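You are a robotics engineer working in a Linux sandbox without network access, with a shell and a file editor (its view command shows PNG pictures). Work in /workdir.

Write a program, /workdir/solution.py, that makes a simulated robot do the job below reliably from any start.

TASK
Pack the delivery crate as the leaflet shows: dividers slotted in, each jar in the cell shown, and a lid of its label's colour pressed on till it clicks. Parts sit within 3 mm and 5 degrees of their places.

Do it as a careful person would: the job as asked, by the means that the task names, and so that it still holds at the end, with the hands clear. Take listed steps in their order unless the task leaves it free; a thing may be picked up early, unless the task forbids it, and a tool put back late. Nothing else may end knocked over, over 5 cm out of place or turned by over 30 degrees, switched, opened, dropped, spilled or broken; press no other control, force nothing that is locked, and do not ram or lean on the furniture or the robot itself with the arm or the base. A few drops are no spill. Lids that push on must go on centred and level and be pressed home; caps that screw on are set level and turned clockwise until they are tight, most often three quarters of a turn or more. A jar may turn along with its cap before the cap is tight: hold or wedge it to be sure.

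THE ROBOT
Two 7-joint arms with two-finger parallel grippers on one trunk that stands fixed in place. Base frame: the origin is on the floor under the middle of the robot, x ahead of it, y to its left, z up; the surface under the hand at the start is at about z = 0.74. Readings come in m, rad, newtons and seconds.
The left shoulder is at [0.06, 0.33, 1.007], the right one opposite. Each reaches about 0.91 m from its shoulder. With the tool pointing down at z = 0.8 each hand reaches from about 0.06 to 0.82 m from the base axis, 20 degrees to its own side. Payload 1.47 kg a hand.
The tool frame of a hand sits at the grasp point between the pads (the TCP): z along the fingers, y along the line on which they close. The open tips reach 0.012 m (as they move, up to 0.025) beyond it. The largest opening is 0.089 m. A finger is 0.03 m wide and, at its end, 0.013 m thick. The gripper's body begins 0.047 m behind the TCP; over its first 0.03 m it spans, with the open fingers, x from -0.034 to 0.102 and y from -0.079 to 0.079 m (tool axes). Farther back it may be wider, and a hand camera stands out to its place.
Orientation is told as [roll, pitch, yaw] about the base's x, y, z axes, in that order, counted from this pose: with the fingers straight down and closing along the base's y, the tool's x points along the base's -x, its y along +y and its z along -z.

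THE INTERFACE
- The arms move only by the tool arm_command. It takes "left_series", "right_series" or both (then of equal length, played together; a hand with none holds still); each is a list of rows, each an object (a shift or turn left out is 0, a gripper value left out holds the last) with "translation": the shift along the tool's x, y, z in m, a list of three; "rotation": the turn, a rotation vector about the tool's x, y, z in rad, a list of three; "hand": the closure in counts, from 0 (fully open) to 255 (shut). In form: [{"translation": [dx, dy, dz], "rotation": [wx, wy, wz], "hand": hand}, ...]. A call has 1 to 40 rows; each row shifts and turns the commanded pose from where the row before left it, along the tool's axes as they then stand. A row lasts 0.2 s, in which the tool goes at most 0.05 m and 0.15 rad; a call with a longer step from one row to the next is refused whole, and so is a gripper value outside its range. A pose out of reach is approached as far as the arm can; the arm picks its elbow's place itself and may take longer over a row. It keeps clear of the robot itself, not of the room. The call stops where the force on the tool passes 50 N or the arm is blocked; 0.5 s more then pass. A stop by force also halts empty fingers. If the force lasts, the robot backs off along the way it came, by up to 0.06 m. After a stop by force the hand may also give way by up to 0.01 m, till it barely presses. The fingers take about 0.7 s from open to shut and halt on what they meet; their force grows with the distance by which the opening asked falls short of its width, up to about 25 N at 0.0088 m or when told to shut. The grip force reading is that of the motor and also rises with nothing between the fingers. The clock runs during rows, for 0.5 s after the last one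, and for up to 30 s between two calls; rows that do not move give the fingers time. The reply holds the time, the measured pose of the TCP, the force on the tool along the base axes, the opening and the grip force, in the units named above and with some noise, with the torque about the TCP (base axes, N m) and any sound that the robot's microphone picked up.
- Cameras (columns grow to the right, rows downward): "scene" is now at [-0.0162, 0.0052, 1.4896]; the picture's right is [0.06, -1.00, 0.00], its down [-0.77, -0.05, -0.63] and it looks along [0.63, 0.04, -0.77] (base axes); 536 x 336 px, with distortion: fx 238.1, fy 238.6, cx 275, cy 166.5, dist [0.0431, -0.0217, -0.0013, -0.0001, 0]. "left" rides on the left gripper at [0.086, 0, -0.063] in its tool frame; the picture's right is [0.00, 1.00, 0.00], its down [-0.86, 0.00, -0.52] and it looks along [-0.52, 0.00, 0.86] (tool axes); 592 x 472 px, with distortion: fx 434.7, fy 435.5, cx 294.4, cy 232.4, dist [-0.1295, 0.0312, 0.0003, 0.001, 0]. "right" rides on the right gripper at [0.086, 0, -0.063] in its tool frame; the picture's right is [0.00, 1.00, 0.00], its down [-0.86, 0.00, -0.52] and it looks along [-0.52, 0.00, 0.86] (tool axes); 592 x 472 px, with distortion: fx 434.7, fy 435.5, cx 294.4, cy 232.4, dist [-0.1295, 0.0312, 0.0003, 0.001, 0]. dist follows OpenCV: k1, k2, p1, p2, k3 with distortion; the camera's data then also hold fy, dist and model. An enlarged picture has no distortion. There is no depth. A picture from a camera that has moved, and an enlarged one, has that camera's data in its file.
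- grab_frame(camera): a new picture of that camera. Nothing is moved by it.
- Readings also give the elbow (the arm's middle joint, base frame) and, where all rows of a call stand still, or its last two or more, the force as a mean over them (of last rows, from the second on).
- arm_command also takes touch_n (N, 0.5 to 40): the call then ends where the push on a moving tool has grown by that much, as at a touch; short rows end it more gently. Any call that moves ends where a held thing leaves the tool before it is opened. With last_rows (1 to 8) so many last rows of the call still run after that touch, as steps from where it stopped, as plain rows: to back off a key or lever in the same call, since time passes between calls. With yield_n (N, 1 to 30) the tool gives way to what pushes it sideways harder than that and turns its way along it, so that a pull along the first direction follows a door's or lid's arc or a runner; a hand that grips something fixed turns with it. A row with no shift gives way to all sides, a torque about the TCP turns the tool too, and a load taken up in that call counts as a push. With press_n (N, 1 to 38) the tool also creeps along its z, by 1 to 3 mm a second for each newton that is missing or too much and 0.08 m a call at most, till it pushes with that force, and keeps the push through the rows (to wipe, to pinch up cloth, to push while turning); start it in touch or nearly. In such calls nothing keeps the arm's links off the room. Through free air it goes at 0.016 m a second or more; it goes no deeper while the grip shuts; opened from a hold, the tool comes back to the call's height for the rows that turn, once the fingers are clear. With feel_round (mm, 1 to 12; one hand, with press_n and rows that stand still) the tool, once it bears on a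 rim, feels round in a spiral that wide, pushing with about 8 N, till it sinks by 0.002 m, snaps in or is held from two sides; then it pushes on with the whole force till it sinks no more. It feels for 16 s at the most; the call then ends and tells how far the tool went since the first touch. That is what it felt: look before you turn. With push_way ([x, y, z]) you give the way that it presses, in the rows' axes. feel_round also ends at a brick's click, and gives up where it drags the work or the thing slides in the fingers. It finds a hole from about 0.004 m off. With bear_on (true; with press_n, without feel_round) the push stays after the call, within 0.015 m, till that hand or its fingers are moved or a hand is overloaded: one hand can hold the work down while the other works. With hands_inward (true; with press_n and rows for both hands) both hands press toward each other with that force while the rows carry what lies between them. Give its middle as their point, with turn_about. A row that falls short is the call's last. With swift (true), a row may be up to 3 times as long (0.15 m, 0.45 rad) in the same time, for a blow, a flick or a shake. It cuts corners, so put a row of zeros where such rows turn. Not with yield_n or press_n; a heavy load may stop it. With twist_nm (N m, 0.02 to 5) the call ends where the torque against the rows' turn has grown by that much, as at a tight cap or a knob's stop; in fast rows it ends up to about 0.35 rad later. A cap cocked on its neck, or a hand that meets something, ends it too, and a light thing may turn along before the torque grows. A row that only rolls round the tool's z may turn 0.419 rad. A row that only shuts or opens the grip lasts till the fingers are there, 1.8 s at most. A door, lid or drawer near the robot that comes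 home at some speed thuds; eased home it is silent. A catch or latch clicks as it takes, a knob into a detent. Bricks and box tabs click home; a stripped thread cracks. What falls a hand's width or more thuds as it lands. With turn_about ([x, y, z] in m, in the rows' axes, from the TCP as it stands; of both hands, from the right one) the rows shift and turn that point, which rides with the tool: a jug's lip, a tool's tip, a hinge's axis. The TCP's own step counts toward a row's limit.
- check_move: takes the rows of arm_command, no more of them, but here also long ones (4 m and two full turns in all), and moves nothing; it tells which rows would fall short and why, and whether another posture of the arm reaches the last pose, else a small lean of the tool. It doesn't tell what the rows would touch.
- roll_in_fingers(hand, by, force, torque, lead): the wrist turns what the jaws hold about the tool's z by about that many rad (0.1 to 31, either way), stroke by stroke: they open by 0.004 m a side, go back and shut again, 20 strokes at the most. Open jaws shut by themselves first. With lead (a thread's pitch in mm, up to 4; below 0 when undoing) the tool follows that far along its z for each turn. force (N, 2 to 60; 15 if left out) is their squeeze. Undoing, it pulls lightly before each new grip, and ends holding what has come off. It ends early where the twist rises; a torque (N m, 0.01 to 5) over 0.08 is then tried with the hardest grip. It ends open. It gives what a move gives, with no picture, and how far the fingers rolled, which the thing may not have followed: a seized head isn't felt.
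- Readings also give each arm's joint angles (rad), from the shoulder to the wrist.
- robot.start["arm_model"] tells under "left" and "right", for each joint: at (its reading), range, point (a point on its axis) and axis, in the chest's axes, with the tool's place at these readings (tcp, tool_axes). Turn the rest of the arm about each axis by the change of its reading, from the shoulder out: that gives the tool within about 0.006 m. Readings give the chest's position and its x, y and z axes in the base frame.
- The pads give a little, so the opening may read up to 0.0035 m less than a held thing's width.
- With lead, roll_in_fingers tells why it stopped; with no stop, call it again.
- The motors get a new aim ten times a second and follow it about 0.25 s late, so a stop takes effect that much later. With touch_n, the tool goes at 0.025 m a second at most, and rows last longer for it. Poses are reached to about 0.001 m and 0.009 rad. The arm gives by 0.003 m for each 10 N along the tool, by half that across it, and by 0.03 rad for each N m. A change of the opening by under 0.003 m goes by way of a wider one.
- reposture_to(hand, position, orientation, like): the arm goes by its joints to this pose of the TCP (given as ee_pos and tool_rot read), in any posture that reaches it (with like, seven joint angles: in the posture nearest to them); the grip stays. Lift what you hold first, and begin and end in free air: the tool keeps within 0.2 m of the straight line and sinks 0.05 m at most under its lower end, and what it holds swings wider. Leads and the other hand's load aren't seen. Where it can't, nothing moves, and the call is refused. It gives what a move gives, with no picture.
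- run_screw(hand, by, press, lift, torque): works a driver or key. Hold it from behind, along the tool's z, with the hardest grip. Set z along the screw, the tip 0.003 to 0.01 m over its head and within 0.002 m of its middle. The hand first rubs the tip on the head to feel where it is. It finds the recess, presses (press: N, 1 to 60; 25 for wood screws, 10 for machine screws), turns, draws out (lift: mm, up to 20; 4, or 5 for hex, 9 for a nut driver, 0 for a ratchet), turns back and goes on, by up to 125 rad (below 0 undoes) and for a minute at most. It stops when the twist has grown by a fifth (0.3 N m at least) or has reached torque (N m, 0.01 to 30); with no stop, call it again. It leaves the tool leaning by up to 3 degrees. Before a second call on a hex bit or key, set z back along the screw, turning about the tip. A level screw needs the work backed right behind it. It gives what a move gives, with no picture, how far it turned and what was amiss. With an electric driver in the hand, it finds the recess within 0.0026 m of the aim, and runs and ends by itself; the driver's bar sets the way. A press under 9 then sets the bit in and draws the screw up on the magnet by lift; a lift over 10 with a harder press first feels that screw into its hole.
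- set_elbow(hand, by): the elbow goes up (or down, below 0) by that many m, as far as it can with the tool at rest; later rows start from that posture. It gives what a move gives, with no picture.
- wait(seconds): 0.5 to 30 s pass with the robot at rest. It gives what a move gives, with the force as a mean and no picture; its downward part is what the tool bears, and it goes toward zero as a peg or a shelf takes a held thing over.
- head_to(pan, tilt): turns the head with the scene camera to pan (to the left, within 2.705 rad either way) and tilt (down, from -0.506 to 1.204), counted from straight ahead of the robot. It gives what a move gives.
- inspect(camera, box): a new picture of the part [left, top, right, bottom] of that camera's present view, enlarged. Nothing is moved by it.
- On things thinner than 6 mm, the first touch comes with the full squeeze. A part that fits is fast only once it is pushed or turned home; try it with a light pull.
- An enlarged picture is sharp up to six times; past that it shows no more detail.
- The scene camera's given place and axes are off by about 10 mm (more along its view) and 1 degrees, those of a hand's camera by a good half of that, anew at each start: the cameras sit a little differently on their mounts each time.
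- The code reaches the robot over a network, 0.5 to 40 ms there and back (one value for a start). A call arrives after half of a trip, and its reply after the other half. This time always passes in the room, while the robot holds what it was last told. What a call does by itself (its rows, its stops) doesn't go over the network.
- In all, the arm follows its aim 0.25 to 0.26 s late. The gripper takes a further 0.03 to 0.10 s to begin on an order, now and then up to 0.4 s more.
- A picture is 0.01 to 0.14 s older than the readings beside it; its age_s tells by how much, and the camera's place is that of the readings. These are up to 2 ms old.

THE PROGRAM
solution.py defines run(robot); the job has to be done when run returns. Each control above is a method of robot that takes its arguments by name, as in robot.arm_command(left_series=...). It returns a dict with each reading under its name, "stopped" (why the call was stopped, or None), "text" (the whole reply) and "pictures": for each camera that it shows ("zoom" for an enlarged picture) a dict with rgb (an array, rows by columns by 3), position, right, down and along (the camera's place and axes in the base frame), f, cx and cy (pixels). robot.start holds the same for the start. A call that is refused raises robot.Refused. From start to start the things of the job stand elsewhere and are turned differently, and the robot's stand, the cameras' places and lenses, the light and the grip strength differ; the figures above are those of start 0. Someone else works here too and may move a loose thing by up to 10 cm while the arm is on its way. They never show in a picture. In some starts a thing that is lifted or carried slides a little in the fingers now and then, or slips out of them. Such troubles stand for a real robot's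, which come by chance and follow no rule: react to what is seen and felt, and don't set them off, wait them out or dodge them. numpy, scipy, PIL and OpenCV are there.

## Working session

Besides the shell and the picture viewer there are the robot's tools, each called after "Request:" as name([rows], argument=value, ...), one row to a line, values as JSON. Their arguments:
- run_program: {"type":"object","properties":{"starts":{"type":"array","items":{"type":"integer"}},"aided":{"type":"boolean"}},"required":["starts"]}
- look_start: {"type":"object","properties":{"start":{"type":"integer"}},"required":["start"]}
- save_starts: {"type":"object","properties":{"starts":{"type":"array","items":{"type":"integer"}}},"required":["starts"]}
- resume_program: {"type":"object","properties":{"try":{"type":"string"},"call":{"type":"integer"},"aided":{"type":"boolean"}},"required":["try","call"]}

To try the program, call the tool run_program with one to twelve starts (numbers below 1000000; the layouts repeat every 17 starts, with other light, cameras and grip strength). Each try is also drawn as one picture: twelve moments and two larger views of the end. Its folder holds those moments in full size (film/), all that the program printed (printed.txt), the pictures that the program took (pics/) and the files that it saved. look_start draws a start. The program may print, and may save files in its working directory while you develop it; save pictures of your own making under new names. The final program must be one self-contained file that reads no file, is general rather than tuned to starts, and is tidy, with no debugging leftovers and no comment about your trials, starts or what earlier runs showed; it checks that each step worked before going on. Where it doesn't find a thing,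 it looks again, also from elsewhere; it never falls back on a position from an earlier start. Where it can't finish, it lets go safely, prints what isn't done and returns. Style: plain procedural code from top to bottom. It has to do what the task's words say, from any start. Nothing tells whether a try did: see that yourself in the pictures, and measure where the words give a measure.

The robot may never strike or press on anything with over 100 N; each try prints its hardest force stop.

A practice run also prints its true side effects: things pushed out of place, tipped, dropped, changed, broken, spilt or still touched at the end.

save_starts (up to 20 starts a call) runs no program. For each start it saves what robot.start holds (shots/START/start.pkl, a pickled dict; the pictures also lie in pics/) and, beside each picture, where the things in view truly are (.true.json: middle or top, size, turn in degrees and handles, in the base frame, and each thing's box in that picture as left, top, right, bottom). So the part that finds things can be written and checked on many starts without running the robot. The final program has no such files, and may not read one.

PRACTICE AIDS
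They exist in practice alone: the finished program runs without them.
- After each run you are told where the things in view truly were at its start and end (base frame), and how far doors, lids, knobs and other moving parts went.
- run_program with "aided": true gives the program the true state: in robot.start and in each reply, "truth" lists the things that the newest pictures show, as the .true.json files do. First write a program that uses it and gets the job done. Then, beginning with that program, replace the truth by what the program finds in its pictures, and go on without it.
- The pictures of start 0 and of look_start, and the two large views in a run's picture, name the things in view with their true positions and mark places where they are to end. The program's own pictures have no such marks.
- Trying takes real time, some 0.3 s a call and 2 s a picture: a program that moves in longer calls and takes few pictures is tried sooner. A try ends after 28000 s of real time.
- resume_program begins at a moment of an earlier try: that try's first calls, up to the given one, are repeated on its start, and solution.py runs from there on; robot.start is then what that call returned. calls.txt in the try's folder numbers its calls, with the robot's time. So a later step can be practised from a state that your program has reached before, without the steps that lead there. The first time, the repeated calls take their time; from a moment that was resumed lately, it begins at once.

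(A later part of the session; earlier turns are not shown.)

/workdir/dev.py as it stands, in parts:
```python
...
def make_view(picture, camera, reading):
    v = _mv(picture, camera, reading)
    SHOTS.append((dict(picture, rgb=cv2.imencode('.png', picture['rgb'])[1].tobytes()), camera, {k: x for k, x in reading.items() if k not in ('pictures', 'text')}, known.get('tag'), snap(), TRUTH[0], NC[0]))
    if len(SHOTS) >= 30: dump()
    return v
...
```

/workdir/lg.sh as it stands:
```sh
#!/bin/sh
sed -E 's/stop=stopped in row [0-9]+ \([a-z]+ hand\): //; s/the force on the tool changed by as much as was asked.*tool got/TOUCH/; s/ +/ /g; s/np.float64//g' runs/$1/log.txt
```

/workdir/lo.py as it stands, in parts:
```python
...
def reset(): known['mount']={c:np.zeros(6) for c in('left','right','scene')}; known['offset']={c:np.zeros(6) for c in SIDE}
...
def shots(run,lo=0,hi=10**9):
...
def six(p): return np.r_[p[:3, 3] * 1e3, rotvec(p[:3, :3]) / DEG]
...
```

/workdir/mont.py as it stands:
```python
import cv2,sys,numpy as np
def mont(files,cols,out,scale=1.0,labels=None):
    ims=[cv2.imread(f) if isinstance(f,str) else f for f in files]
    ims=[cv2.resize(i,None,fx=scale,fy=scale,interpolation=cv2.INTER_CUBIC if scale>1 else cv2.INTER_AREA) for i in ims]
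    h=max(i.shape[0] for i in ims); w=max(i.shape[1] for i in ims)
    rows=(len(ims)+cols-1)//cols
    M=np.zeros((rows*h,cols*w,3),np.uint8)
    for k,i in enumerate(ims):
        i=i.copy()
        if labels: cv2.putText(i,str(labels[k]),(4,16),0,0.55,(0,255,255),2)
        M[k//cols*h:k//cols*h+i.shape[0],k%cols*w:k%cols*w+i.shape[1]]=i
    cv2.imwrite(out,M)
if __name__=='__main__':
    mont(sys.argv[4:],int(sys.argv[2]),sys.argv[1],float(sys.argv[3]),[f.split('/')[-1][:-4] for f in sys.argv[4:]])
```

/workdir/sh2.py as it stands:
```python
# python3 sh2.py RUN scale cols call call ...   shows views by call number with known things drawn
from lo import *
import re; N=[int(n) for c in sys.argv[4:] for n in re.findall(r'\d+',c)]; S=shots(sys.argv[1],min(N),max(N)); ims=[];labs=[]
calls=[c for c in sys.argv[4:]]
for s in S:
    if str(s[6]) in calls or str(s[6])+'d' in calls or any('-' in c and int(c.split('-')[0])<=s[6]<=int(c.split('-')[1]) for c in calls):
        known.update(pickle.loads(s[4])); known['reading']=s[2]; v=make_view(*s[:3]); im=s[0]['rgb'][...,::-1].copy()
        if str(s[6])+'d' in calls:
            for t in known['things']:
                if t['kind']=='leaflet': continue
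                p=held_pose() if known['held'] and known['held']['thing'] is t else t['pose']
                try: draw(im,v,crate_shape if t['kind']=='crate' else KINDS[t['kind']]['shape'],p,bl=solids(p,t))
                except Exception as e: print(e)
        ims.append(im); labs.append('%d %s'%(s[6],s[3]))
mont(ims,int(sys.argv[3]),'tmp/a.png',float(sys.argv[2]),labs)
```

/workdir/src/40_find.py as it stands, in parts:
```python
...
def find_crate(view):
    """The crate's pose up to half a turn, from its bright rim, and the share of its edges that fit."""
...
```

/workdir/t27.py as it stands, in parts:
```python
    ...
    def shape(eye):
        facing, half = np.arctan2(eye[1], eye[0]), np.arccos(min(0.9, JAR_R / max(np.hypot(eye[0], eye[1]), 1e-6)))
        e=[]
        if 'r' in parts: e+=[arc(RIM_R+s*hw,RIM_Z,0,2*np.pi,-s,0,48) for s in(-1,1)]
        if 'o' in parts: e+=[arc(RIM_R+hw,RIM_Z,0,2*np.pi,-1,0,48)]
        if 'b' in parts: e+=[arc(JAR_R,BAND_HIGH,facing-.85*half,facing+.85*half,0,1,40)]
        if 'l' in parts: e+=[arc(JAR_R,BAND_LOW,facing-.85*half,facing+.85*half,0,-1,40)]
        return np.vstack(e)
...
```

```bash
cd /workdir && for s in 1 2 6 8; do echo == $s; ./lg.sh 016_start$s | cut -c1-150 | grep -E "JOB|worst|PLACED|TROUBLE|DROP|stray [^p]|shove|rests|from|meet|aside|grasp" ; done;  ./lg.sh 016_start2 | grep " short" | tail -8 | cut -c1-170; cat runs/016_start5/log.txt; ./lg.sh 016_start11 | grep -E "places|SLIP|found jar"| cut -c1-250 | tail -32 | head -14
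```

```text
== 1
 112.1 #44 JOB far
 112.1 #44 worst green [810. 11. 742. 0. 0. 0.]
 146.3 #46 grasp jar green left [807.23 13.39 816.39] lean 30 yaw 142 room 8.0
 180.5 #59 TROUBLE it did not come to stand where it should stopped in row 22 (left hand): TOUCH 
 216.3 #75 PLACED jar green [-0.27 -2.23 0.08 0. -0. ] 2.2 0.0
 216.3 #75 grasp jar green right [552.43 -85.55 818.12] lean 0 yaw -135 room 8.0
 255.6 #94 PLACED jar green [ 0.29 0.68 0.09 -0. -0. ] 0.7 0.0
 255.6 #94 JOB corner
 255.6 #94 worst yellow [ 594. -475. 742. 0. 0. 0.] 0.004777414482011745
 276.2 #96 grasp lid yellow right [ 592.68 -470.68 766.22] lean 0 yaw -90 room 8.0
 294.4 #105 aside [ 599.58 -385.22 744. 0. 0. 0. ]
 312.4 #111 JOB 7d
 321.8 #114 grasp jar yellow left [699.33 367.35 813.54] lean 0 yaw 135 room 8.0
 340.5 #124 DROP at row 4 of 11
 344.1 #125 TROUBLE it slipped out of the fingers None 
 415.8 #151 stray jar [608.29 352.06 743.79 -0. 0.16 59.96] [1. 0.95 0.97 0.86 0.72] 0.26
 415.8 #151 stray jar [608.5 352.19 834.79 155.91 89.94 -0.24] [1. 0.95 0.97 0.86 0.72] 0.02
 415.8 #151 grasp jar yellow left [608.29 352.06 813.89] lean 0 yaw 135 room 8.0
 464.8 #175 PLACED jar yellow [-0.63 0.9 0.14 -0. -0. ] 1.1 0.0
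== 2
 122.4 #52 JOB far
 122.4 #52 worst green [912. 233. 742. 0. 0. 0.]
 156.7 #54 grasp jar green left [905.86 240.31 816.26] lean 45 yaw 150 room 8.0
 190.6 #67 TROUBLE it did not come to stand where it should stopped in row 21 (left hand): TOUCH 
 212.8 #77 TROUBLE it did not come to stand where it should stopped in row 21 (left hand): TOUCH 
 232.6 #85 TROUBLE it did not come to stand where it should stopped in row 21 (left hand): TOUCH 
 273.1 #107 TROUBLE the left arm did not arrive None 
 279.6 #112 TROUBLE the left arm did not arrive None 
 283.9 #117 TROUBLE the left arm did not arrive None 
 288.2 #122 TROUBLE the left arm did not arrive None 
== 6
 123.2 #52 JOB 4d
 156.1 #54 grasp jar blue left [586.77 442.1 813.43] lean 0 yaw 135 room 8.0
 173.7 #64 DROP at row 5 of 13
 177.4 #65 TROUBLE it slipped out of the fingers None 
 259.4 #96 stray jar [ 575.16 264.94 743.9 -0.16 0.92 -103.86] [0.91 0.78 0.8 0.95 0.96] 0.21
 259.4 #96 stray jar [ 576.12 264.08 834.89 110.9 -141.6 -1.26] [0.91 0.78 0.8 0.95 0.96] -0.05
 259.4 #96 grasp jar blue left [575.16 264.94 814. ] lean 0 yaw 151 room 8.0
 312.4 #119 PLACED jar blue [ 0.22 -0.29 0.11 0. -0. ] 0.4 0.0
 312.4 #119 JOB 11d
 328.9 #122 grasp lid blue right [ 680.57 -465.63 765.74] lean 0 yaw -135 room 8.0
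 348.4 #132 DROP at row 3 of 11
 351.9 #133 TROUBLE it slipped out of the fingers None 
 427.3 #164 stray lid [ 642.2 -379.97 751.46 -12.9 8.55 68.44] [0.82 0.85 0.84 0.77 0.79] 0.08
 427.3 #164 stray lid [ 642.15 -376.45 765.01 138.13 94.66 -11.83] [0.82 0.85 0.84 0.77 0.79] -0.12
 427.3 #164 grasp lid blue right [ 642.11 -374.06 774.21] lean 15 yaw -194 room 8.0
 497.6 #197 PLACED lid blue [ 0.02 -0.23 0.1 -0. 0. ] 0.3 0.0
== 8
 129.9 #57 JOB 4
 166.3 #61 grasp jar blue left [549.77 231.2 813.42] lean 0 yaw 135 room 8.0
 216.0 #88 PLACED jar blue [-0.45 -0.71 0.11 -0. -0. ] 0.8 0.0
 216.0 #88 JOB 11d
 235.7 #93 grasp lid blue right [ 464.07 -493.11 765.79] lean 0 yaw -135 room 8.0
 257.4 #105 DROP at row 2 of 10
 260.8 #106 TROUBLE it slipped out of the fingers None 
 350.4 #143 stray lid [ 470.53 -361.44 767.68 -162.97 -20.58 19.72] [0.85 0.91 0.98 1. 0.95] 0.95
 350.4 #143 stray lid [ 466.86 -358.38 754.52 14.63 13.65 14.24] [0.85 0.91 0.98 1. 0.95] 0.24
 350.4 #143 grasp lid blue right [ 474.51 -364.73 779.99] lean 1 yaw -218 room 8.0
 372.4 #151 meet right [520.76 -19.68 946.29 -80.86 68.2 54.85] [519.42 16.24 952.84 99.22 -15.02 15.6 ]
 466.2 #195 TROUBLE the lid did not click stopped in row 8 (left hand): TOUCH 
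 519.7 #226 PLACED lid blue [-1.54 0.8 0.12 -0. 0. ] 1.7 0.0
 519.7 #226 JOB 7d
 530.0 #230 grasp jar yellow left [681.82 309.3 813.37] lean 0 yaw 135 room 8.0
 547.8 #240 DROP at row 5 of 7
 551.5 #241 TROUBLE it slipped out of the fingers None snap
 662.0 #272 stray jar [564.74 132.05 830.98 -50.3 155.48 46.14] [0.99 0.94 0.99 0.99 1. ] 0.21
 662.0 #272 stray jar [ 564.97 181.75 754.75 13.55 41.27 -139.05] [0.99 0.94 0.99 0.99 1. ] 0.52
 662.0 #272 grasp jar yellow left [564.65 142.25 817.78] lean 9 yaw 95 room 8.0
 711.8 #293 PLACED jar yellow [ 1.04 0.21 0.11 0. -0. ] 1.1 0.0
 270.6 #104 short [-29.12 -4.04 -9.62 -9.05 -27.46 -22.1 ] [0.368, 1.148, 1.21, 0.604, 2.046, -1.415, -2.358]
 271.6 #105 short [-28.12 -4.34 -8.42 -9.05 -27.35 -22.1 ] [0.398, 1.164, 1.211, 0.539, 2.037, -1.435, -2.386]
 277.3 #109 short [ 96.77 -204.1 -38.37 -5.87 -3.42 30.13] [-1.114, 1.124, 2.082, 2.059, 2.173, -1.649, -3.063]
 278.0 #110 short [ 94.77 -203.2 -38.47 -5.87 -3.42 30.13] [-1.121, 1.126, 2.087, 2.068, 2.175, -1.649, -3.061]
 281.6 #114 short [ 91.87 -201. -39.17 -5.86 -3.7 29.86] [-1.136, 1.131, 2.098, 2.086, 2.175, -1.648, -3.065]
 282.3 #115 short [ 89.77 -200.3 -38.97 -5.87 -3.69 29.74] [-1.143, 1.133, 2.103, 2.094, 2.178, -1.648, -3.063]
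 285.9 #119 short [ 87.27 -198. -39.77 -5.73 -4. 29.47] [-1.155, 1.136, 2.112, 2.108, 2.176, -1.648, -3.065]
 286.6 #120 short [ 86.07 -196.7 -39.77 -5.73 -4. 29.47] [-1.161, 1.138, 2.114, 2.112, 2.176, -1.649, -3.065]
   0.0 #0 layout 5 /workdir/runs/016_start5
  10.8 #5 TROUBLE the crate is not in sight None 
  10.8 #6 TROUBLE the crate is not in sight None 
  10.8 #7 TROUBLE the crate is not in sight None 
  10.8 #8 TROUBLE the crate is not in sight None 
  10.8 #9 TROUBLE the crate is not in sight None 
 321.6 #128 found jar yellow 0.72 [633. 563.] 0
 321.6 #128 found jar red 0.69 [642. 440.] 0
 321.6 #128 found jar green 0.68 [657. 353.] 0
 321.6 #128 found jar yellow 0.67 [447. 578.] 1
 321.6 #128 found jar green 0.67 [540. 446.] 1
 321.6 #128 found jar red 0.63 [444. 434.] 1
 321.6 #128 found jar blue 0.56 [432. 275.] 2
 321.6 #128 found jar red 0.36 [804. 434.] 2
 321.6 #128 stray places jar [337.03 609.57] [ 758.24 -262.28] [ 795.05 -470.43]
 402.7 #153 found jar blue 0.79 [549. 356.] 1
 402.7 #153 found jar red 0.70 [441. 434.] 0
 402.7 #153 found jar red 0.69 [642. 440.] 1
 402.7 #153 found jar green 0.69 [657. 353.] 0
 402.7 #153 found jar yellow 0.64 [447. 578.] 0
```

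```bash
cd /workdir && for s in 3 15; do echo == $s; ./lg.sh 016_start$s | cut -c1-150 | grep -E "JOB|worst|PLACED|TROUBLE|DROP|stray [^p]|shove |shoved|meet|aside|grasp|CRATE" | awk '!/stray/ || NR%1==0' | head -48; done
```

```text
== 3
 113.8 #46 JOB 0
 148.2 #48 grasp long divider None left [645.5 49.28 786.84] lean 0 yaw 90 room 8.0
 194.3 #76 PLACED long divider None [1.28 0.07 0.37 0.07 0.04] 1.3 0.1
 194.3 #76 JOB 1d
 201.5 #80 grasp short divider None left [681.74 82.62 788.83] lean 0 yaw 90 room 6.0
 219.0 #90 DROP at row 1 of 12
 221.8 #91 TROUBLE it slipped out of the fingers None 
 303.2 #122 stray short divider [501.49 110.88 748.28 -0.35 0.15 92.11] [0.8 0.73 0.58 0.81 0.87] 0.76
 303.2 #122 stray short divider [501.68 108.1 790. 124.52 129.51 -0.42] [0.86 0.92 0.72 0.85 0.89] 0.85
 303.2 #122 shove short divider [501.68 108.1 790. 124.52 129.51 -0.42] [-0.87 -0.5 0. ] right [530.45 124.54 768. ] 0.0
 340.9 #128 shoved [-21.95 -13.58 -19.43 -0.19 0.21 -0.03] TOUCH F=[0.7, -0.1, -0.3] T=[-0.01, -0.03, -0.01] w=0.0 g=23 
 362.4 #139 stray short divider [486.38 109.62 748.09 0.56 -0.17 -84.02] [0.72 0.73 0.74 0.84 0.73] 0.75
 362.4 #139 stray short divider [ 486.45 106.12 790.01 -133.47 120.47 -0.54] [0.81 0.84 0.75 0.89 0.73] 0.80
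 362.4 #139 shove short divider [ 486.45 106.12 790.01 -133.47 120.47 -0.54] [0.97 0.26 0. ] left [461.47 99.36 768. ] 8.537736462515939e-07
 394.1 #144 shoved [ 14.43 4.16 -19.32 -0.19 0.11 -0.11] TOUCH F=[0.1, -0.1, -0.1] T=[0.01, -0.01, 0.0] w=0.0 g=23 
 419.3 #158 stray short divider [ 497.64 108.94 789.96 -131.3 122.94 -0.41] [0.82 0.84 0.72 0.83 0.83] 0.81
 419.3 #158 stray short divider [497.5 112.31 748.23 0.51 0.05 -86.04] [0.78 0.72 0.85 0.87 0.73] 0.79
 419.3 #158 shove short divider [ 497.64 108.94 789.96 -131.3 122.94 -0.41] [-0.87 -0.5 0. ] right [526.11 125.28 750.83] 0.0
 449.6 #164 shoved [-25.41 -14.23 -1.76 -0.05 -0.04 0.32] TOUCH F=[0.2, 0.0, -0.7] T=[-0.01, 0.0, -0.02] w=0.0 g=22 
 471.1 #175 stray short divider [480.87 102.2 748.18 0.49 -0.13 -82.26] [0.72 0.69 0.72 0.78 0.66] 0.71
 471.1 #175 stray short divider [ 480.17 105.49 790.14 -135.35 118.33 -0.44] [0.8 0.82 0.73 0.89 0.65] 0.78
 471.1 #175 shove short divider [ 480.17 105.49 790.14 -135.35 118.33 -0.44] [0. 1. 0.] left [480.31 14.7 768. ] 0.0
 497.3 #180 shoved [-0.42 29.93 17.68 0.09 -0.13 -0.03] stop=None F=[0.2, -0.8, -0.2] T=[-0.02, -0.05, 0.01] w=0.0 g=23 
 500.0 #181 TROUBLE there is no way to grip the short divider None 
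 509.4 #187 CRATE NOW [490.31 37.22 740. -0. 0. -82.3 ]
 579.7 #212 stray short divider [480.06 -75.55 802.56 -57.35 -87.72 -96.46] [0.75 0.36 0.41 0.38 0.43] 0.47
 579.7 #212 stray short divider [483.73 -35.98 804.38 44.71 -91.18 85.18] [0.59 0.36 0.42 0.29 0.36] 0.41
 579.7 #212 grasp short divider None right [468.64 -55.19 872.91] lean 2 yaw -187 room 8.0
 603.1 #219 TROUBLE the fingers did not close on the short divider None 
 700.7 #252 stray short divider [ 499.18 -31.32 790.27 -118.36 -135.57 0.01] [0.77 0.9 0.89 0.77 0.82] 0.83
 700.7 #252 stray short divider [499.06 -31.06 748.47 0.07 -0.01 97.77] [0.76 0.89 0.86 0.86 0.77] 0.83
 700.7 #252 shove short divider [499.06 -31.06 748.47 0.07 -0.01 97.77] [-0.97 0.26 0. ] left [529.66 -39.27 768. ] 0.0
 739.5 #260 shoved [-30.44 7.25 -17.94 -0.13 0.12 -0.22] stop=None F=[1.1, -0.3, 0.8] T=[-0.01, -0.04, 0.05] w=0.2 g=22 
 763.9 #273 stray short divider [477.89 -28.53 748.18 0.14 -0.36 -87.39] [0.71 0.71 0.78 0.69 0.67] 0.71
 763.9 #273 stray short divider [ 477.84 -32.27 790.14 -130.07 124.31 -0.51] [0.76 0.78 0.78 0.74 0.79] 0.77
 763.9 #273 shove short divider [ 477.84 -32.27 790.14 -130.07 124.31 -0.51] [ 0.26 -0.97 0. ] left [454.63 54.69 768. ] 0.0
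 803.3 #282 shoved [ 4.59 -18.41 -18.04 0.03 0.12 -0.15] TOUCH F=[-0.4, -0.7, 0.2] T=[0.01, 0.02, -0.04] w=0.2 g=23 
 827.0 #295 stray short divider [479.9 -35.52 748.32 -0.28 -0.17 92.59] [0.69 0.69 0.72 0.69 0.63] 0.69
 827.0 #295 stray short divider [479.61 -33.61 790.31 124.16 129.97 0.21] [0.82 0.78 0.74 0.77 0.78] 0.78
 827.0 #295 shove short divider [479.61 -33.61 790.31 124.16 129.97 0.21] [ 0.26 -0.97 0. ] left [456.4 53.36 768. ] 0.0
 865.6 #303 shoved [ 8.53 -28.88 -17.74 -0.05 -0.02 0.19] stop=None F=[-0.6, 1.2, 0.3] T=[-0.01, 0.01, 0.05] w=0.2 g=24 
 889.2 #316 stray short divider [485.63 -42.9 748.39 0.17 -0.24 -86.8 ] [0.73 0.73 0.77 0.68 0.64] 0.71
 889.2 #316 stray short divider [ 485.2 -38.97 790.41 -130.64 123.47 -0.18] [0.82 0.83 0.76 0.8 0.76] 0.79
 889.2 #316 shove short divider [ 485.2 -38.97 790.41 -130.64 123.47 -0.18] [-0.26 0.97 0. ] right [ 508.63 -126.01 768. ] 0.0
 916.1 #322 shoved [-4.03 10.13 2.6 -0.03 0.11 -0.05] TOUCH F=[-0.4, -0.6, -0.7] T=[0.0, 0.01, 0.0] w=0.0 g=22 
 918.8 #323 TROUBLE there is no way to grip the short divider None 
== 15
 142.0 #65 JOB corner
 142.0 #65 worst blue [ 483. -259. 742. 0. 0. 0.] -inf
 178.0 #69 shove lid [ 488.34 -257.32 742.85 0.32 0.22 0. ] [ 0.71 -0.71 -0. ] right [ 454.46 -222.61 758.74] 14.32394487827058
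 201.5 #75 shoved [ 24.11 -21.73 -0.47 0.08 0.41 0.11] stop=None F=[0.2, -0.4, -0.5] T=[-0.02, 0.01, 0.02] w=0.0 g=22 
 210.1 #79 grasp lid blue right [ 507.7 -276.71 766.28] lean 0 yaw -113 room 8.0
 228.6 #88 aside [ 510.32 -336.88 744. 0. 0. 0. ]
 248.4 #97 JOB 0d
 253.8 #100 grasp long divider None right [645.76 -50.18 786.98] lean 0 yaw -90 room 8.0
 271.6 #110 DROP at row 2 of 4
 274.6 #111 TROUBLE it slipped out of the fingers None 
 366.6 #148 stray long divider [588.13 -50.73 740.46 17.74 -17.47 -87.7 ] [0.89 0.91 0.91 0.91 0.84] 0.89
 366.6 #148 stray long divider [ 572.05 -51.26 779.17 -115.85 113.76 -22.68] [0.84 0.93 0.76 0.82 0.78] 0.83
 366.6 #148 shove long divider [588.13 -50.73 740.46 17.74 -17.47 -87.7 ] [-0.26 -0.97 -0. ] right [611.23 63.74 768. ] 0.0
 414.8 #157 shoved [ -8.14 -31.58 -27.71 -0.04 0.2 -0.07] stop=None F=[1.6, -1.1, 1.5] T=[0.0, 0.09, 0.02] w=0.0 g=23 
 441.0 #171 stray long divider [588.43 -68.13 741.73 28.84 -27.1 -84.69] [0.84 0.39 0.75 0.76 0.77] 0.70
 441.0 #171 stray long divider [ 563.77 -69.51 775.74 -108.17 104.21 -33.49] [0.83 0.43 0.59 0.69 0.7 ] 0.65
 441.0 #171 shove long divider [588.43 -68.13 741.73 28.84 -27.1 -84.69] [1. 0. 0.] right [539.88 -68.71 741.97] 0.0
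 467.1 #177 shoved [ 4.48 -0.26 6.35 -0.06 0.2 0.21] TOUCH F=[0.1, 0.0, 0.0] T=[0.02, 0.01, -0.01] w=0.0 g=23 
 495.5 #193 stray long divider [566.86 -68.29 775.88 107.42 111.88 31.37] [0.88 0.53 0.66 0.62 0.66] 0.67
 495.5 #193 stray long divider [588.77 -67.44 739.88 -24.53 -25.14 89.81] [0.8 0.46 0.74 0.7 0.66] 0.67
 495.5 #193 shove long divider [588.77 -67.44 739.88 -24.53 -25.14 89.81] [0.97 0.26 0. ] right [540.21 -78.01 740.7 ] 8.537736462515939e-07
 526.4 #199 shoved [10.12 2.17 7.32 -0.19 0.11 0.01] TOUCH F=[-0.4, -0.3, 0.5] T=[0.05, 0.01, -0.02] w=0.1 g=23 
 554.9 #215 stray long divider [581.7 -68.34 781.6 119.42 125.21 10.37] [0.95 0.74 0.62 0.64 0.61] 0.71
 554.9 #215 stray long divider [588.89 -68.15 740. -7.67 -7.7 92.45] [0.88 0.79 0.9 0.88 0.75] 0.84
 554.9 #215 shove long divider [588.89 -68.15 740. -7.67 -7.7 92.45] [ 0. 1. -0.] right [ 585.53 -229.32 768. ] 0.0
 594.1 #221 shoved [ -0.82 31.8 -12.79 0.24 0.39 0.25] stop=None F=[0.2, -1.9, 1.4] T=[-0.03, 0.0, 0.04] w=0.2 g=23 
 596.8 #222 TROUBLE there is no way to grip the long divider None 
 604.5 #227 CRATE NOW [496.68 -42.57 740. 0. 0. -83.9 ]
 682.0 #256 stray long divider [596.51 -40.02 740.64 24.85 -22.55 -81.76] [0.81 0.95 0.93 0.94 0.89] 0.90
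 682.0 #256 stray long divider [ 575.28 -42.37 776.9 -115.14 103.58 -28.4 ] [0.92 0.8 0.75 0.72 0.78] 0.79
 682.0 #256 shove long divider [596.51 -40.02 740.64 24.85 -22.55 -81.76] [0. 1. 0.] right [ 586.43 -202.69 741.79] 0.0
 716.6 #261 shoved [ 0.84 23.55 -1.16 -0.05 -0.01 0.24] TOUCH F=[0.6, 0.1, -0.4] T=[0.01, -0.02, 0.05] w=0.2 g=21 
 737.7 #272 stray long divider [613.21 -18.58 743.2 66.34 -58.56 -67.12] [0.93 0.73 0.43 0.75 0.55] 0.68
 737.7 #272 stray long divider [571.13 -17.71 752.38 -81.49 70.08 -60.69] [0.36 0.27 0.41 0.34 0.47] 0.37
 737.7 #272 shove long divider [613.21 -18.58 743.2 66.34 -58.56 -67.12] [-0.26 0.97 -0. ] right [ 635.73 -177.94 750.11] 0.0
 777.2 #279 shoved [-1.76 15.9 -7.48 -0.32 -0.08 -0.49] TOUCH F=[-0.2, -1.6, -0.4] T=[-0.02, 0.02, -0.02] w=0.2 g=22 
 801.1 #292 stray long divider [611.07 -9.14 743.4 -59.54 -68.15 79.07] [0.78 0.69 0.67 0.79 0.49] 0.69
 801.1 #292 stray long divider [570.91 -12.9 756.86 77.98 89.04 64.48] [0.5 0.45 0.39 0.57 0.38] 0.46
 801.1 #292 shove long divider [611.07 -9.14 743.4 -59.54 -68.15 79.07] [-0.26 0.97 -0. ] right [ 633.63 -168.66 750.63] 0.0
 841.9 #301 shoved [ 0.03 6.52 -8.81 -0.14 -0.1 0.14] TOUCH F=[0.2, -0.7, -0.6] T=[-0.03, 0.0, -0.01] w=0.2 g=21 
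 863.2 #312 stray long divider [610.94 -9.4 743.22 -60.54 -69.32 78.3 ] [0.86 0.66 0.79 0.75 0.44] 0.70
 863.2 #312 stray long divider [570.66 -13.13 756.41 77.85 88.74 64.7 ] [0.52 0.45 0.44 0.53 0.4 ] 0.47
 863.2 #312 shove long divider [610.94 -9.4 743.22 -60.54 -69.32 78.3 ] [-0.26 0.97 -0. ] right [ 633.44 -168.91 749.55] 0.0
 905.9 #321 shoved [-3.87 5.77 -8.83 -0.19 0.07 0.31] TOUCH F=[-0.1, -1.7, 0.5] T=[-0.03, 0.02, 0.0] w=0.2 g=21 
 908.6 #322 TROUBLE there is no way to grip the long divider None 
1000.6 #353 stray long divider [611.56 -9.24 743.1 73.25 -64.38 -63.06] [0.91 0.89 0.69 0.76 0.78] 0.81
1000.6 #353 stray long divider [570. -16. 748.98 -79. 68.84 -60.02] [0.5 0.5 0.4 0.6 0.41] 0.48
1000.6 #353 shove long divider [611.56 -9.24 743.1 73.25 -64.38 -63.06] [-0.5 -0.87 0. ] left [627.6 50.01 741.84] 0.0
```

```bash
cd /workdir && python3 - <<'E'
exec(open('lo.py').read())
ims=[]
for run,a,b in(('016_start5',3,5),('016_start15',128,148),('016_start0',145,159),('016_start3',108,122)):
    S=[s for s in shots(run,a,b) if s[3] in('stray','zc')]
    S=S[:1] if run=='016_start5' else [S[-5],S[-3]] if run!='016_start3' else [S[-5]]
    for s in S: ims.append(cv2.resize(s[0]['rgb'][...,::-1],(592,int(592*s[0]['rgb'].shape[0]/s[0]['rgb'].shape[1]))))
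mont(ims,3,'tmp/a.png',0.8)
E
```

```text
(no output)
```

View /workdir/tmp/a.png

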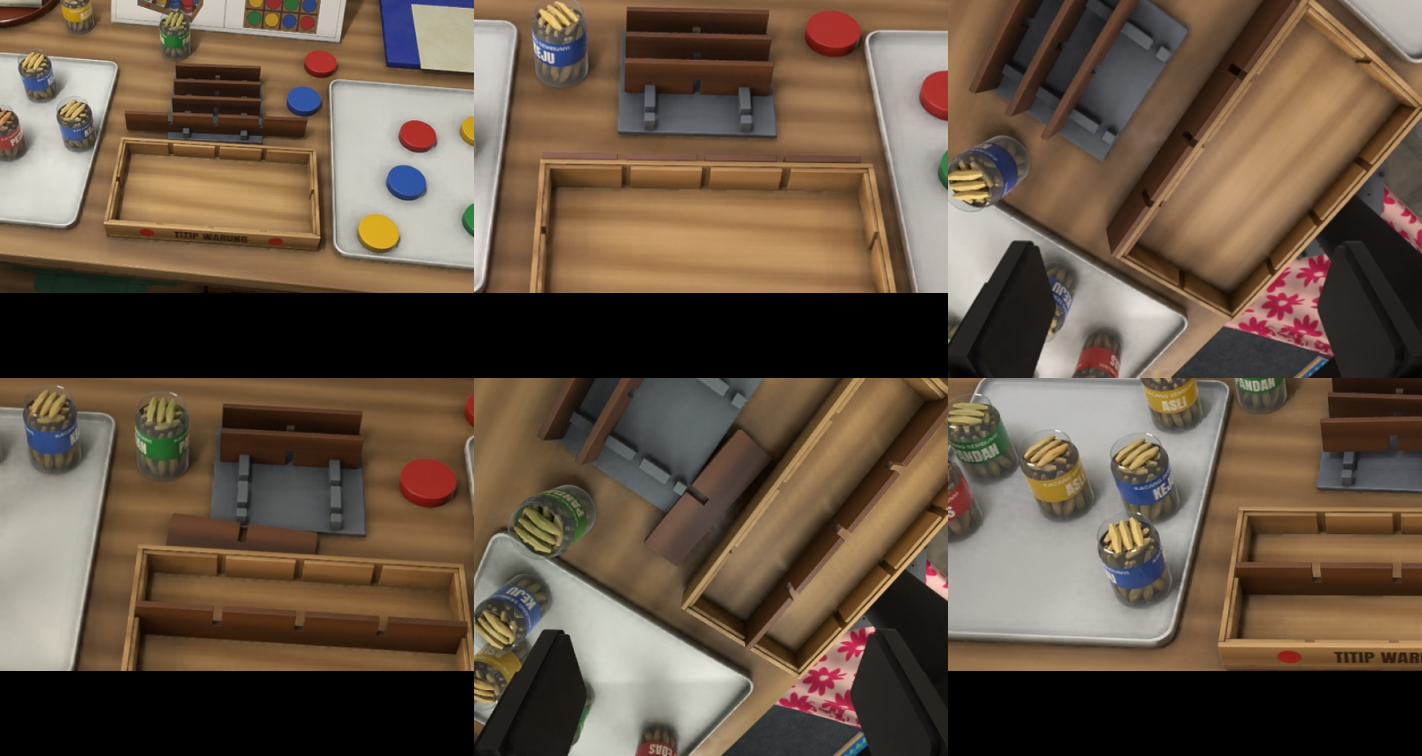

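```bash
cd /workdir && cat > t39.py <<'E'
exec(open('lo.py').read())
_bo=best_overlay
def best_overlay(*a):
    p=_bo(*a); print('  overlay',six(p)); return p
for run in sorted(glob.glob('runs/016*')):
    run=run[5:]; S=[s for s in shots(run,0,9) if s[3]=='zc']
    for s in S[:3]:
        reset(); v=make_view(*s[:3]); T=s[5]; T=T['things'] if isinstance(T,dict) else T
        c=[t for t in T if 'crate' in t['name']][0]
        p,sh=find_crate(v); print(run,six(p),'%.2f'%sh,c['centre'],c['yaw'])
E
python3 t39.py | paste - - | cut -c1-200
```

```text
  overlay [480. -42. 740.  -0.  -0. -92.]	016_start0 [486.92 -46.67 740.    -0.    -0.   -90.74] 0.82 [0.499, -0.06, 0.759] -90.0
  overlay [534. -40. 740.   0.   0. -88.]	016_start1 [537.62 -40.62 740.     0.     0.   -89.13] 0.97 [0.52, -0.05, 0.759] -90.0
  overlay [482.  14. 740.  -0.  -0. -92.]	016_start11 [475.99  13.29 740.    -0.    -0.   -90.73] 0.97 [0.484, 0.035, 0.759] -91.0
  overlay [526. -60. 740.  -0.  -0. -92.]	016_start12 [523.73 -59.91 740.    -0.    -0.   -91.01] 0.98 [0.513, -0.054, 0.759] -91.0
  overlay [512.   6. 740.   0.   0. -90.]	016_start14 [510.33   5.17 740.    -0.    -0.   -90.72] 0.94 [0.499, 0.017, 0.759] 89.0
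  overlay [502. -64. 740.   0.   0. -88.]	016_start15 [499.04 -63.32 740.     0.     0.   -89.16] 0.97 [0.494, -0.056, 0.759] -89.0
  overlay [496. -14. 740.  -0.  -0. -92.]	016_start2 [495.82 -13.44 740.    -0.    -0.   -90.83] 0.98 [0.509, -0.009, 0.759] -91.0
  overlay [514.  44. 740.   0.   0. -88.]	016_start3 [515.06  45.78 740.     0.     0.   -88.  ] 0.80 [0.505, 0.039, 0.759] -88.0
  overlay [ 454.  100.  740.   -0.   -0. -178.]	016_start5 [ 452.56  100.19  740.     -0.     -0.   -179.22] 0.39 [0.467, 0.04, 0.759] -88.0
  overlay [ 454.  100.  740.   -0.   -0. -178.]	016_start5 [ 452.43  100.15  740.     -0.     -0.   -179.3 ] 0.38 [0.467, 0.04, 0.759] -88.0
  overlay [ 454.  100.  740.   -0.   -0. -178.]	016_start5 [ 453.37  100.31  740.     -0.     -0.   -179.59] 0.39 [0.467, 0.04, 0.759] -88.0
  overlay [528.  54. 740.  -0.  -0. -92.]	016_start6 [523.82  52.48 740.     0.     0.   -89.81] 0.96 [0.52, 0.05, 0.759] -90.0
  overlay [440.  -4. 740.   0.   0. -90.]	016_start8 [444.61  -5.   740.    -0.    -0.   -90.53] 0.81 [0.47, 0.0, 0.759] -90.0
  overlay [526. -50. 740.   0.   0. -88.]	016_start9 [534.04 -51.98 740.     0.     0.   -88.83] 0.94 [0.518, -0.059, 0.759] -90.0
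```

```bash
cd /workdir && ./lg.sh 016_start2 | sed -n '/^ *156.7/,/^ *273/p' | grep -v found | cut -c1-170 | head -40;  ./lg.sh 016_start1 | sed -n '/^ *146.3/,/^ *216/p' | grep -v found | cut -c1-170; ./lg.sh 016_start8 | sed -n '/^ *372.4/,/^ *519.7/p' | grep -v found | cut -c1-170; python3 sh2.py 016_start2 0.6 4 60-68
```

```text
 156.7 #54 thing jar [ 0.47 3.5 0.03 -0. 0. 0. ] [0.93] z 742.0
 156.7 #54 grasp jar green left [905.86 240.31 816.26] lean 45 yaw 150 room 8.0
 173.4 #61 shut [-0.13 -0.55 0.59] stop=None F=[-0.02, 0.19, -0.01] T=[0.0, -0.01, 0.03] w=51.8 g=24 
 180.6 #65 moved [ 6.15 -3.78 9.48 -3.12 -5.21 -0.03] [0. 0.99] [0. 0.16]
 180.6 #65 held [ 5.56 -3.25 9.39 -3.04 -5.28 -0. ] [0. 0.99]
 180.6 #65 crate [-0.38 0.12 -0.12] [0.96 0.94]
 190.6 #67 down [ 0.24 0.2 13.45 0.25 -0.17 0.13] True False ol got F=[-0.4, 0.2, -0.5] T=[-0.03, 0.05, 0.0] w=51.8 g=24 
 190.6 #67 TROUBLE it did not come to stand where it should stopped in row 21 (left hand): TOUCH 
 197.9 #70 short [-1.77 -2.27 -1.81 0. 0. 0. ] [-1.723, 1.295, 1.941, 2.278, 1.95, -0.983, -3.03]
 199.4 #72 crate [ 0.4 -0.14 0.12] [0.97]
 203.4 #75 held [-0.29 -0.1 0.39 0.1 0.19 0. ] [0. 1.]
 203.4 #75 crate [-0.33 0. -0.09] [0.86 0.76]
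 212.8 #77 down [-0.01 -0.39 13.64 0.1 0.19 0.07] True False l got F=[-0.4, -0.1, -0.1] T=[0.03, -0.01, 0.0] w=51.8 g=24 
 212.8 #77 TROUBLE it did not come to stand where it should stopped in row 21 (left hand): TOUCH 
 218.8 #80 crate [ 0.34 -0.02 0.09] [0.97]
 223.0 #83 held [-0.54 0.22 0.22 0.23 0.39 -0. ] [0. 1.]
 223.0 #83 crate [-0.39 -0.02 -0.11] [0.87 0.86]
 232.6 #85 down [ 0.2 -0.47 13.4 -0.23 -0.04 0.02] True False l got F=[0.3, -0.5, 1.2] T=[0.04, -0.01, -0.01] w=51.8 g=24 
 232.6 #85 TROUBLE it did not come to stand where it should stopped in row 21 (left hand): TOUCH 
 240.0 #88 short [-2.22 0.46 3.35 -0.06 -0.1 -0.11] [-1.731, 1.309, 1.953, 2.269, 1.96, -0.99, -3.049]
 241.5 #90 crate [0.39 0.04 0.11] [0.97]
 246.9 #92 short [ 2.56 -0.57 -3.8 0.29 0.05 0.24] [-0.051, 0.782, 1.223, 1.805, 1.595, -0.848, -1.817]
 248.4 #95 moved [ 0.29 -0.29 -13.6 0.39 0.7 0.01] [0. 0.91] [0. 0.82]
 248.4 #95 held [ -0.4 0.06 -13.88 0.82 1.43 0. ] [0. 0.91]
 248.4 #95 crate [-0.33 0.06 -0.08] [0.91 0.91]
 261.9 #99 down [ 0.19 -0.74 -1.28 0.03 -0.34 0.03] False True ool got F=[-0.2, 0.0, 0.5] T=[-0.06, 0.01, 0.0] w=51.8 g=24 
 270.6 #104 short [-29.12 -4.04 -9.62 -9.05 -27.46 -22.1 ] [0.368, 1.148, 1.21, 0.604, 2.046, -1.415, -2.358]
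 271.6 #105 short [-28.12 -4.34 -8.42 -9.05 -27.35 -22.1 ] [0.398, 1.164, 1.211, 0.539, 2.037, -1.435, -2.386]
 273.1 #107 TROUBLE the left arm did not arrive None 
 146.3 #46 thing jar [-0.35 0.53 -0.25 -0. 0. -0. ] [0.88] z 741.8
 146.3 #46 grasp jar green left [807.23 13.39 816.39] lean 30 yaw 142 room 8.0
 163.5 #53 shut [-0.12 -0.28 0.45] stop=None F=[0.03, 0.14, 0.18] T=[0.01, 0.02, 0.02] w=51.8 g=25 
 169.1 #57 moved [ 13.4 -9.96 0.18 -11.55 -15.11 -0.07] [0.67 0.38] [0.48 0.29]
 169.1 #57 held [ 13.15 -9.81 1.55 -11.34 -14.79 -0.01] [0.67 0.38]
 169.1 #57 crate [-0.4 -0.05 -0.12] [0.98 0.83]
 180.5 #59 down [-0.15 0.47 6.35 -0.2 -0.34 -0.13] True False ool got F=[0.0, 0.5, -0.3] T=[0.02, -0.02, 0.0] w=51.8 g=25 
 180.5 #59 TROUBLE it did not come to stand where it should stopped in row 22 (left hand): TOUCH 
 186.9 #62 crate [0.47 0.03 0.12] [0.97]
 191.4 #65 moved [-10.58 7.83 -1.8 11.13 14.53 0.03] [1. 0.38] [0.36 0.41]
 191.4 #65 held [-9.71 7.28 -0. 11.08 14.47 0.01] [1. 0.38]
 191.4 #65 crate [-0.66 -0.12 -0.09] [0.94 0.99]
 206.8 #69 down [-0.44 -0.11 -0.77 0.05 -0.12 -0.09] False True ool got F=[0.2, 1.0, 0.2] T=[-0.03, 0.04, 0.01] w=51.8 g=25 
 216.3 #75 crate [ 0.91 -0.03 0.09] [0.9 0.98]
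 372.4 #151 meet right [520.76 -19.68 946.29 -80.86 68.2 54.85] [519.42 16.24 952.84 99.22 -15.02 15.6 ]
 381.3 #153 short [-2.29 1.93 2.36 0.09 0.3 -0.11] [-0.248, 0.482, 1.023, 1.71, -0.44, 1.189, 1.557]
 387.7 #156 short [ 2.41 -1.67 -0.94 -0.1 0.24 0.28] [-1.028, 1.335, 1.471, 2.269, 0.246, 0.321, 1.178]
 395.6 #160 short [ 3.15 3.05 -0.16 0.12 -0.2 0.15] [-0.223, 0.234, 0.162, 2.199, 1.412, 1.428, -1.19]
 397.2 #163 held [ 0.37 0.36 -1.33 -0. 0.01 0. ] [0.23 0.71]
 405.7 #166 short [-0.25 -2.37 1.95 0.19 0.01 -0.16] [-0.122, 0.267, 0.241, 2.189, 1.525, 1.299, -1.204]
 413.5 #170 shut [0.59 0.15 0.21] stop=None F=[0.02, 0.43, 0.05] T=[0.07, -0.02, -0.01] w=54.7 g=28 
 425.4 #174 short [ 1.34 0.6 3.07 0.12 0.17 -0. ] [-2.007, 1.477, 2.41, 2.196, -0.913, 2.15, -1.136]
 436.9 #179 short [ 2.71 1.27 -3.34 0. -0. 0.06] [-0.674, 0.565, -0.079, 1.817, 0.934, 1.922, -1.344]
 443.5 #182 short [-3.59 3.54 -0.91 -0.05 0.1 -0.02] [-0.19, 0.335, 0.963, 1.81, -0.48, 1.279, -0.899]
 445.0 #185 crate [ 0.09 -0.21 -0. ] [0.82 0.98]
 445.0 #185 thing jar [ 0.09 -0.16 0.03 -0. -0. 0. ] [0.66 0.88] z 748.0
 455.4 #188 short [-2.59 -1.84 0.35 0.12 -0.17 0.03] [0.569, 0.611, 0.283, 1.468, -0.185, 1.089, 0.499]
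 456.9 #191 moved [ 0.75 -0.24 2.59 1.13 2.74 0. ] [0.82] [0.44]
 456.9 #191 held [-0.18 0.05 3.45 1.7 1.7 0. ] [0.82]
 456.9 #191 crate [ 0.06 -0.02 0. ] [0.81 0.97]
 466.2 #195 press 2 [ 0.94 0.11 11.18 -0.15 0.05 -0.05] tool got F=[-0.5, 0.1, 0.0] T=[0.0, 0.0, -0.02] w=54.7 g=28 
 466.2 #195 TROUBLE the lid did not click stopped in row 8 (left hand): TOUCH 
 473.2 #198 short [-1.4 1.75 2.15 0.05 -0.02 0.06] [-0.087, -0.147, -0.162, 2.307, 0.003, 0.946, -0.641]
 474.7 #200 crate [-0.16 0.22 -0. ] [0.94]
 480.6 #202 short [-2.29 2.37 3.34 0.09 -0.18 -0.01] [-0.182, 0.443, 0.988, 1.689, -0.525, 1.386, -0.635]
 482.1 #205 crate [ 0.13 -0.22 0.01] [0.81 0.98]
 482.1 #205 thing jar [ 0.26 -0.1 0.03 -0. -0. -0. ] [0.65 0.87] z 748.1
 488.3 #207 short [ 3.07 -1.37 -0.25 -0.23 -0.24 0.13] [-0.71, -0.586, 0.031, 2.334, 0.017, 1.389, -2.26]
 495.1 #210 short [-3.2 -2.09 -2.44 -0.09 0.03 -0. ] [0.557, 0.585, 0.291, 1.539, -0.206, 1.007, 0.517]
 496.6 #213 held [-0.34 0.24 0.02 -0.24 -0.24 0. ] [0.89]
 496.6 #213 crate [ 0.05 -0.04 0. ] [0.77 0.98]
 506.9 #217 press 2 [ 0.62 -0.35 1.13 -0.1 -0.01 0.05] 0.1, 0.6] T=[0.01, 0.05, 0.02] w=54.3 g=26 {'heard': 'snap'}
 508.6 #218 press 12 [ 1.12 0.25 0.93 -0.12 -0.06 -0. ] ol got F=[0.4, 0.3, 0.7] T=[-0.02, 0.02, -0.02] w=54.3 g=26 
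 518.1 #223 short [ 3.25 -1.11 -1.55 -0.04 0.07 -0.16] [0.52, 0.602, 0.147, 1.182, 0.129, 1.395, 1.398]
 519.7 #226 crate [-0.02 0.12 -0.04] [0.94 0.98]
```

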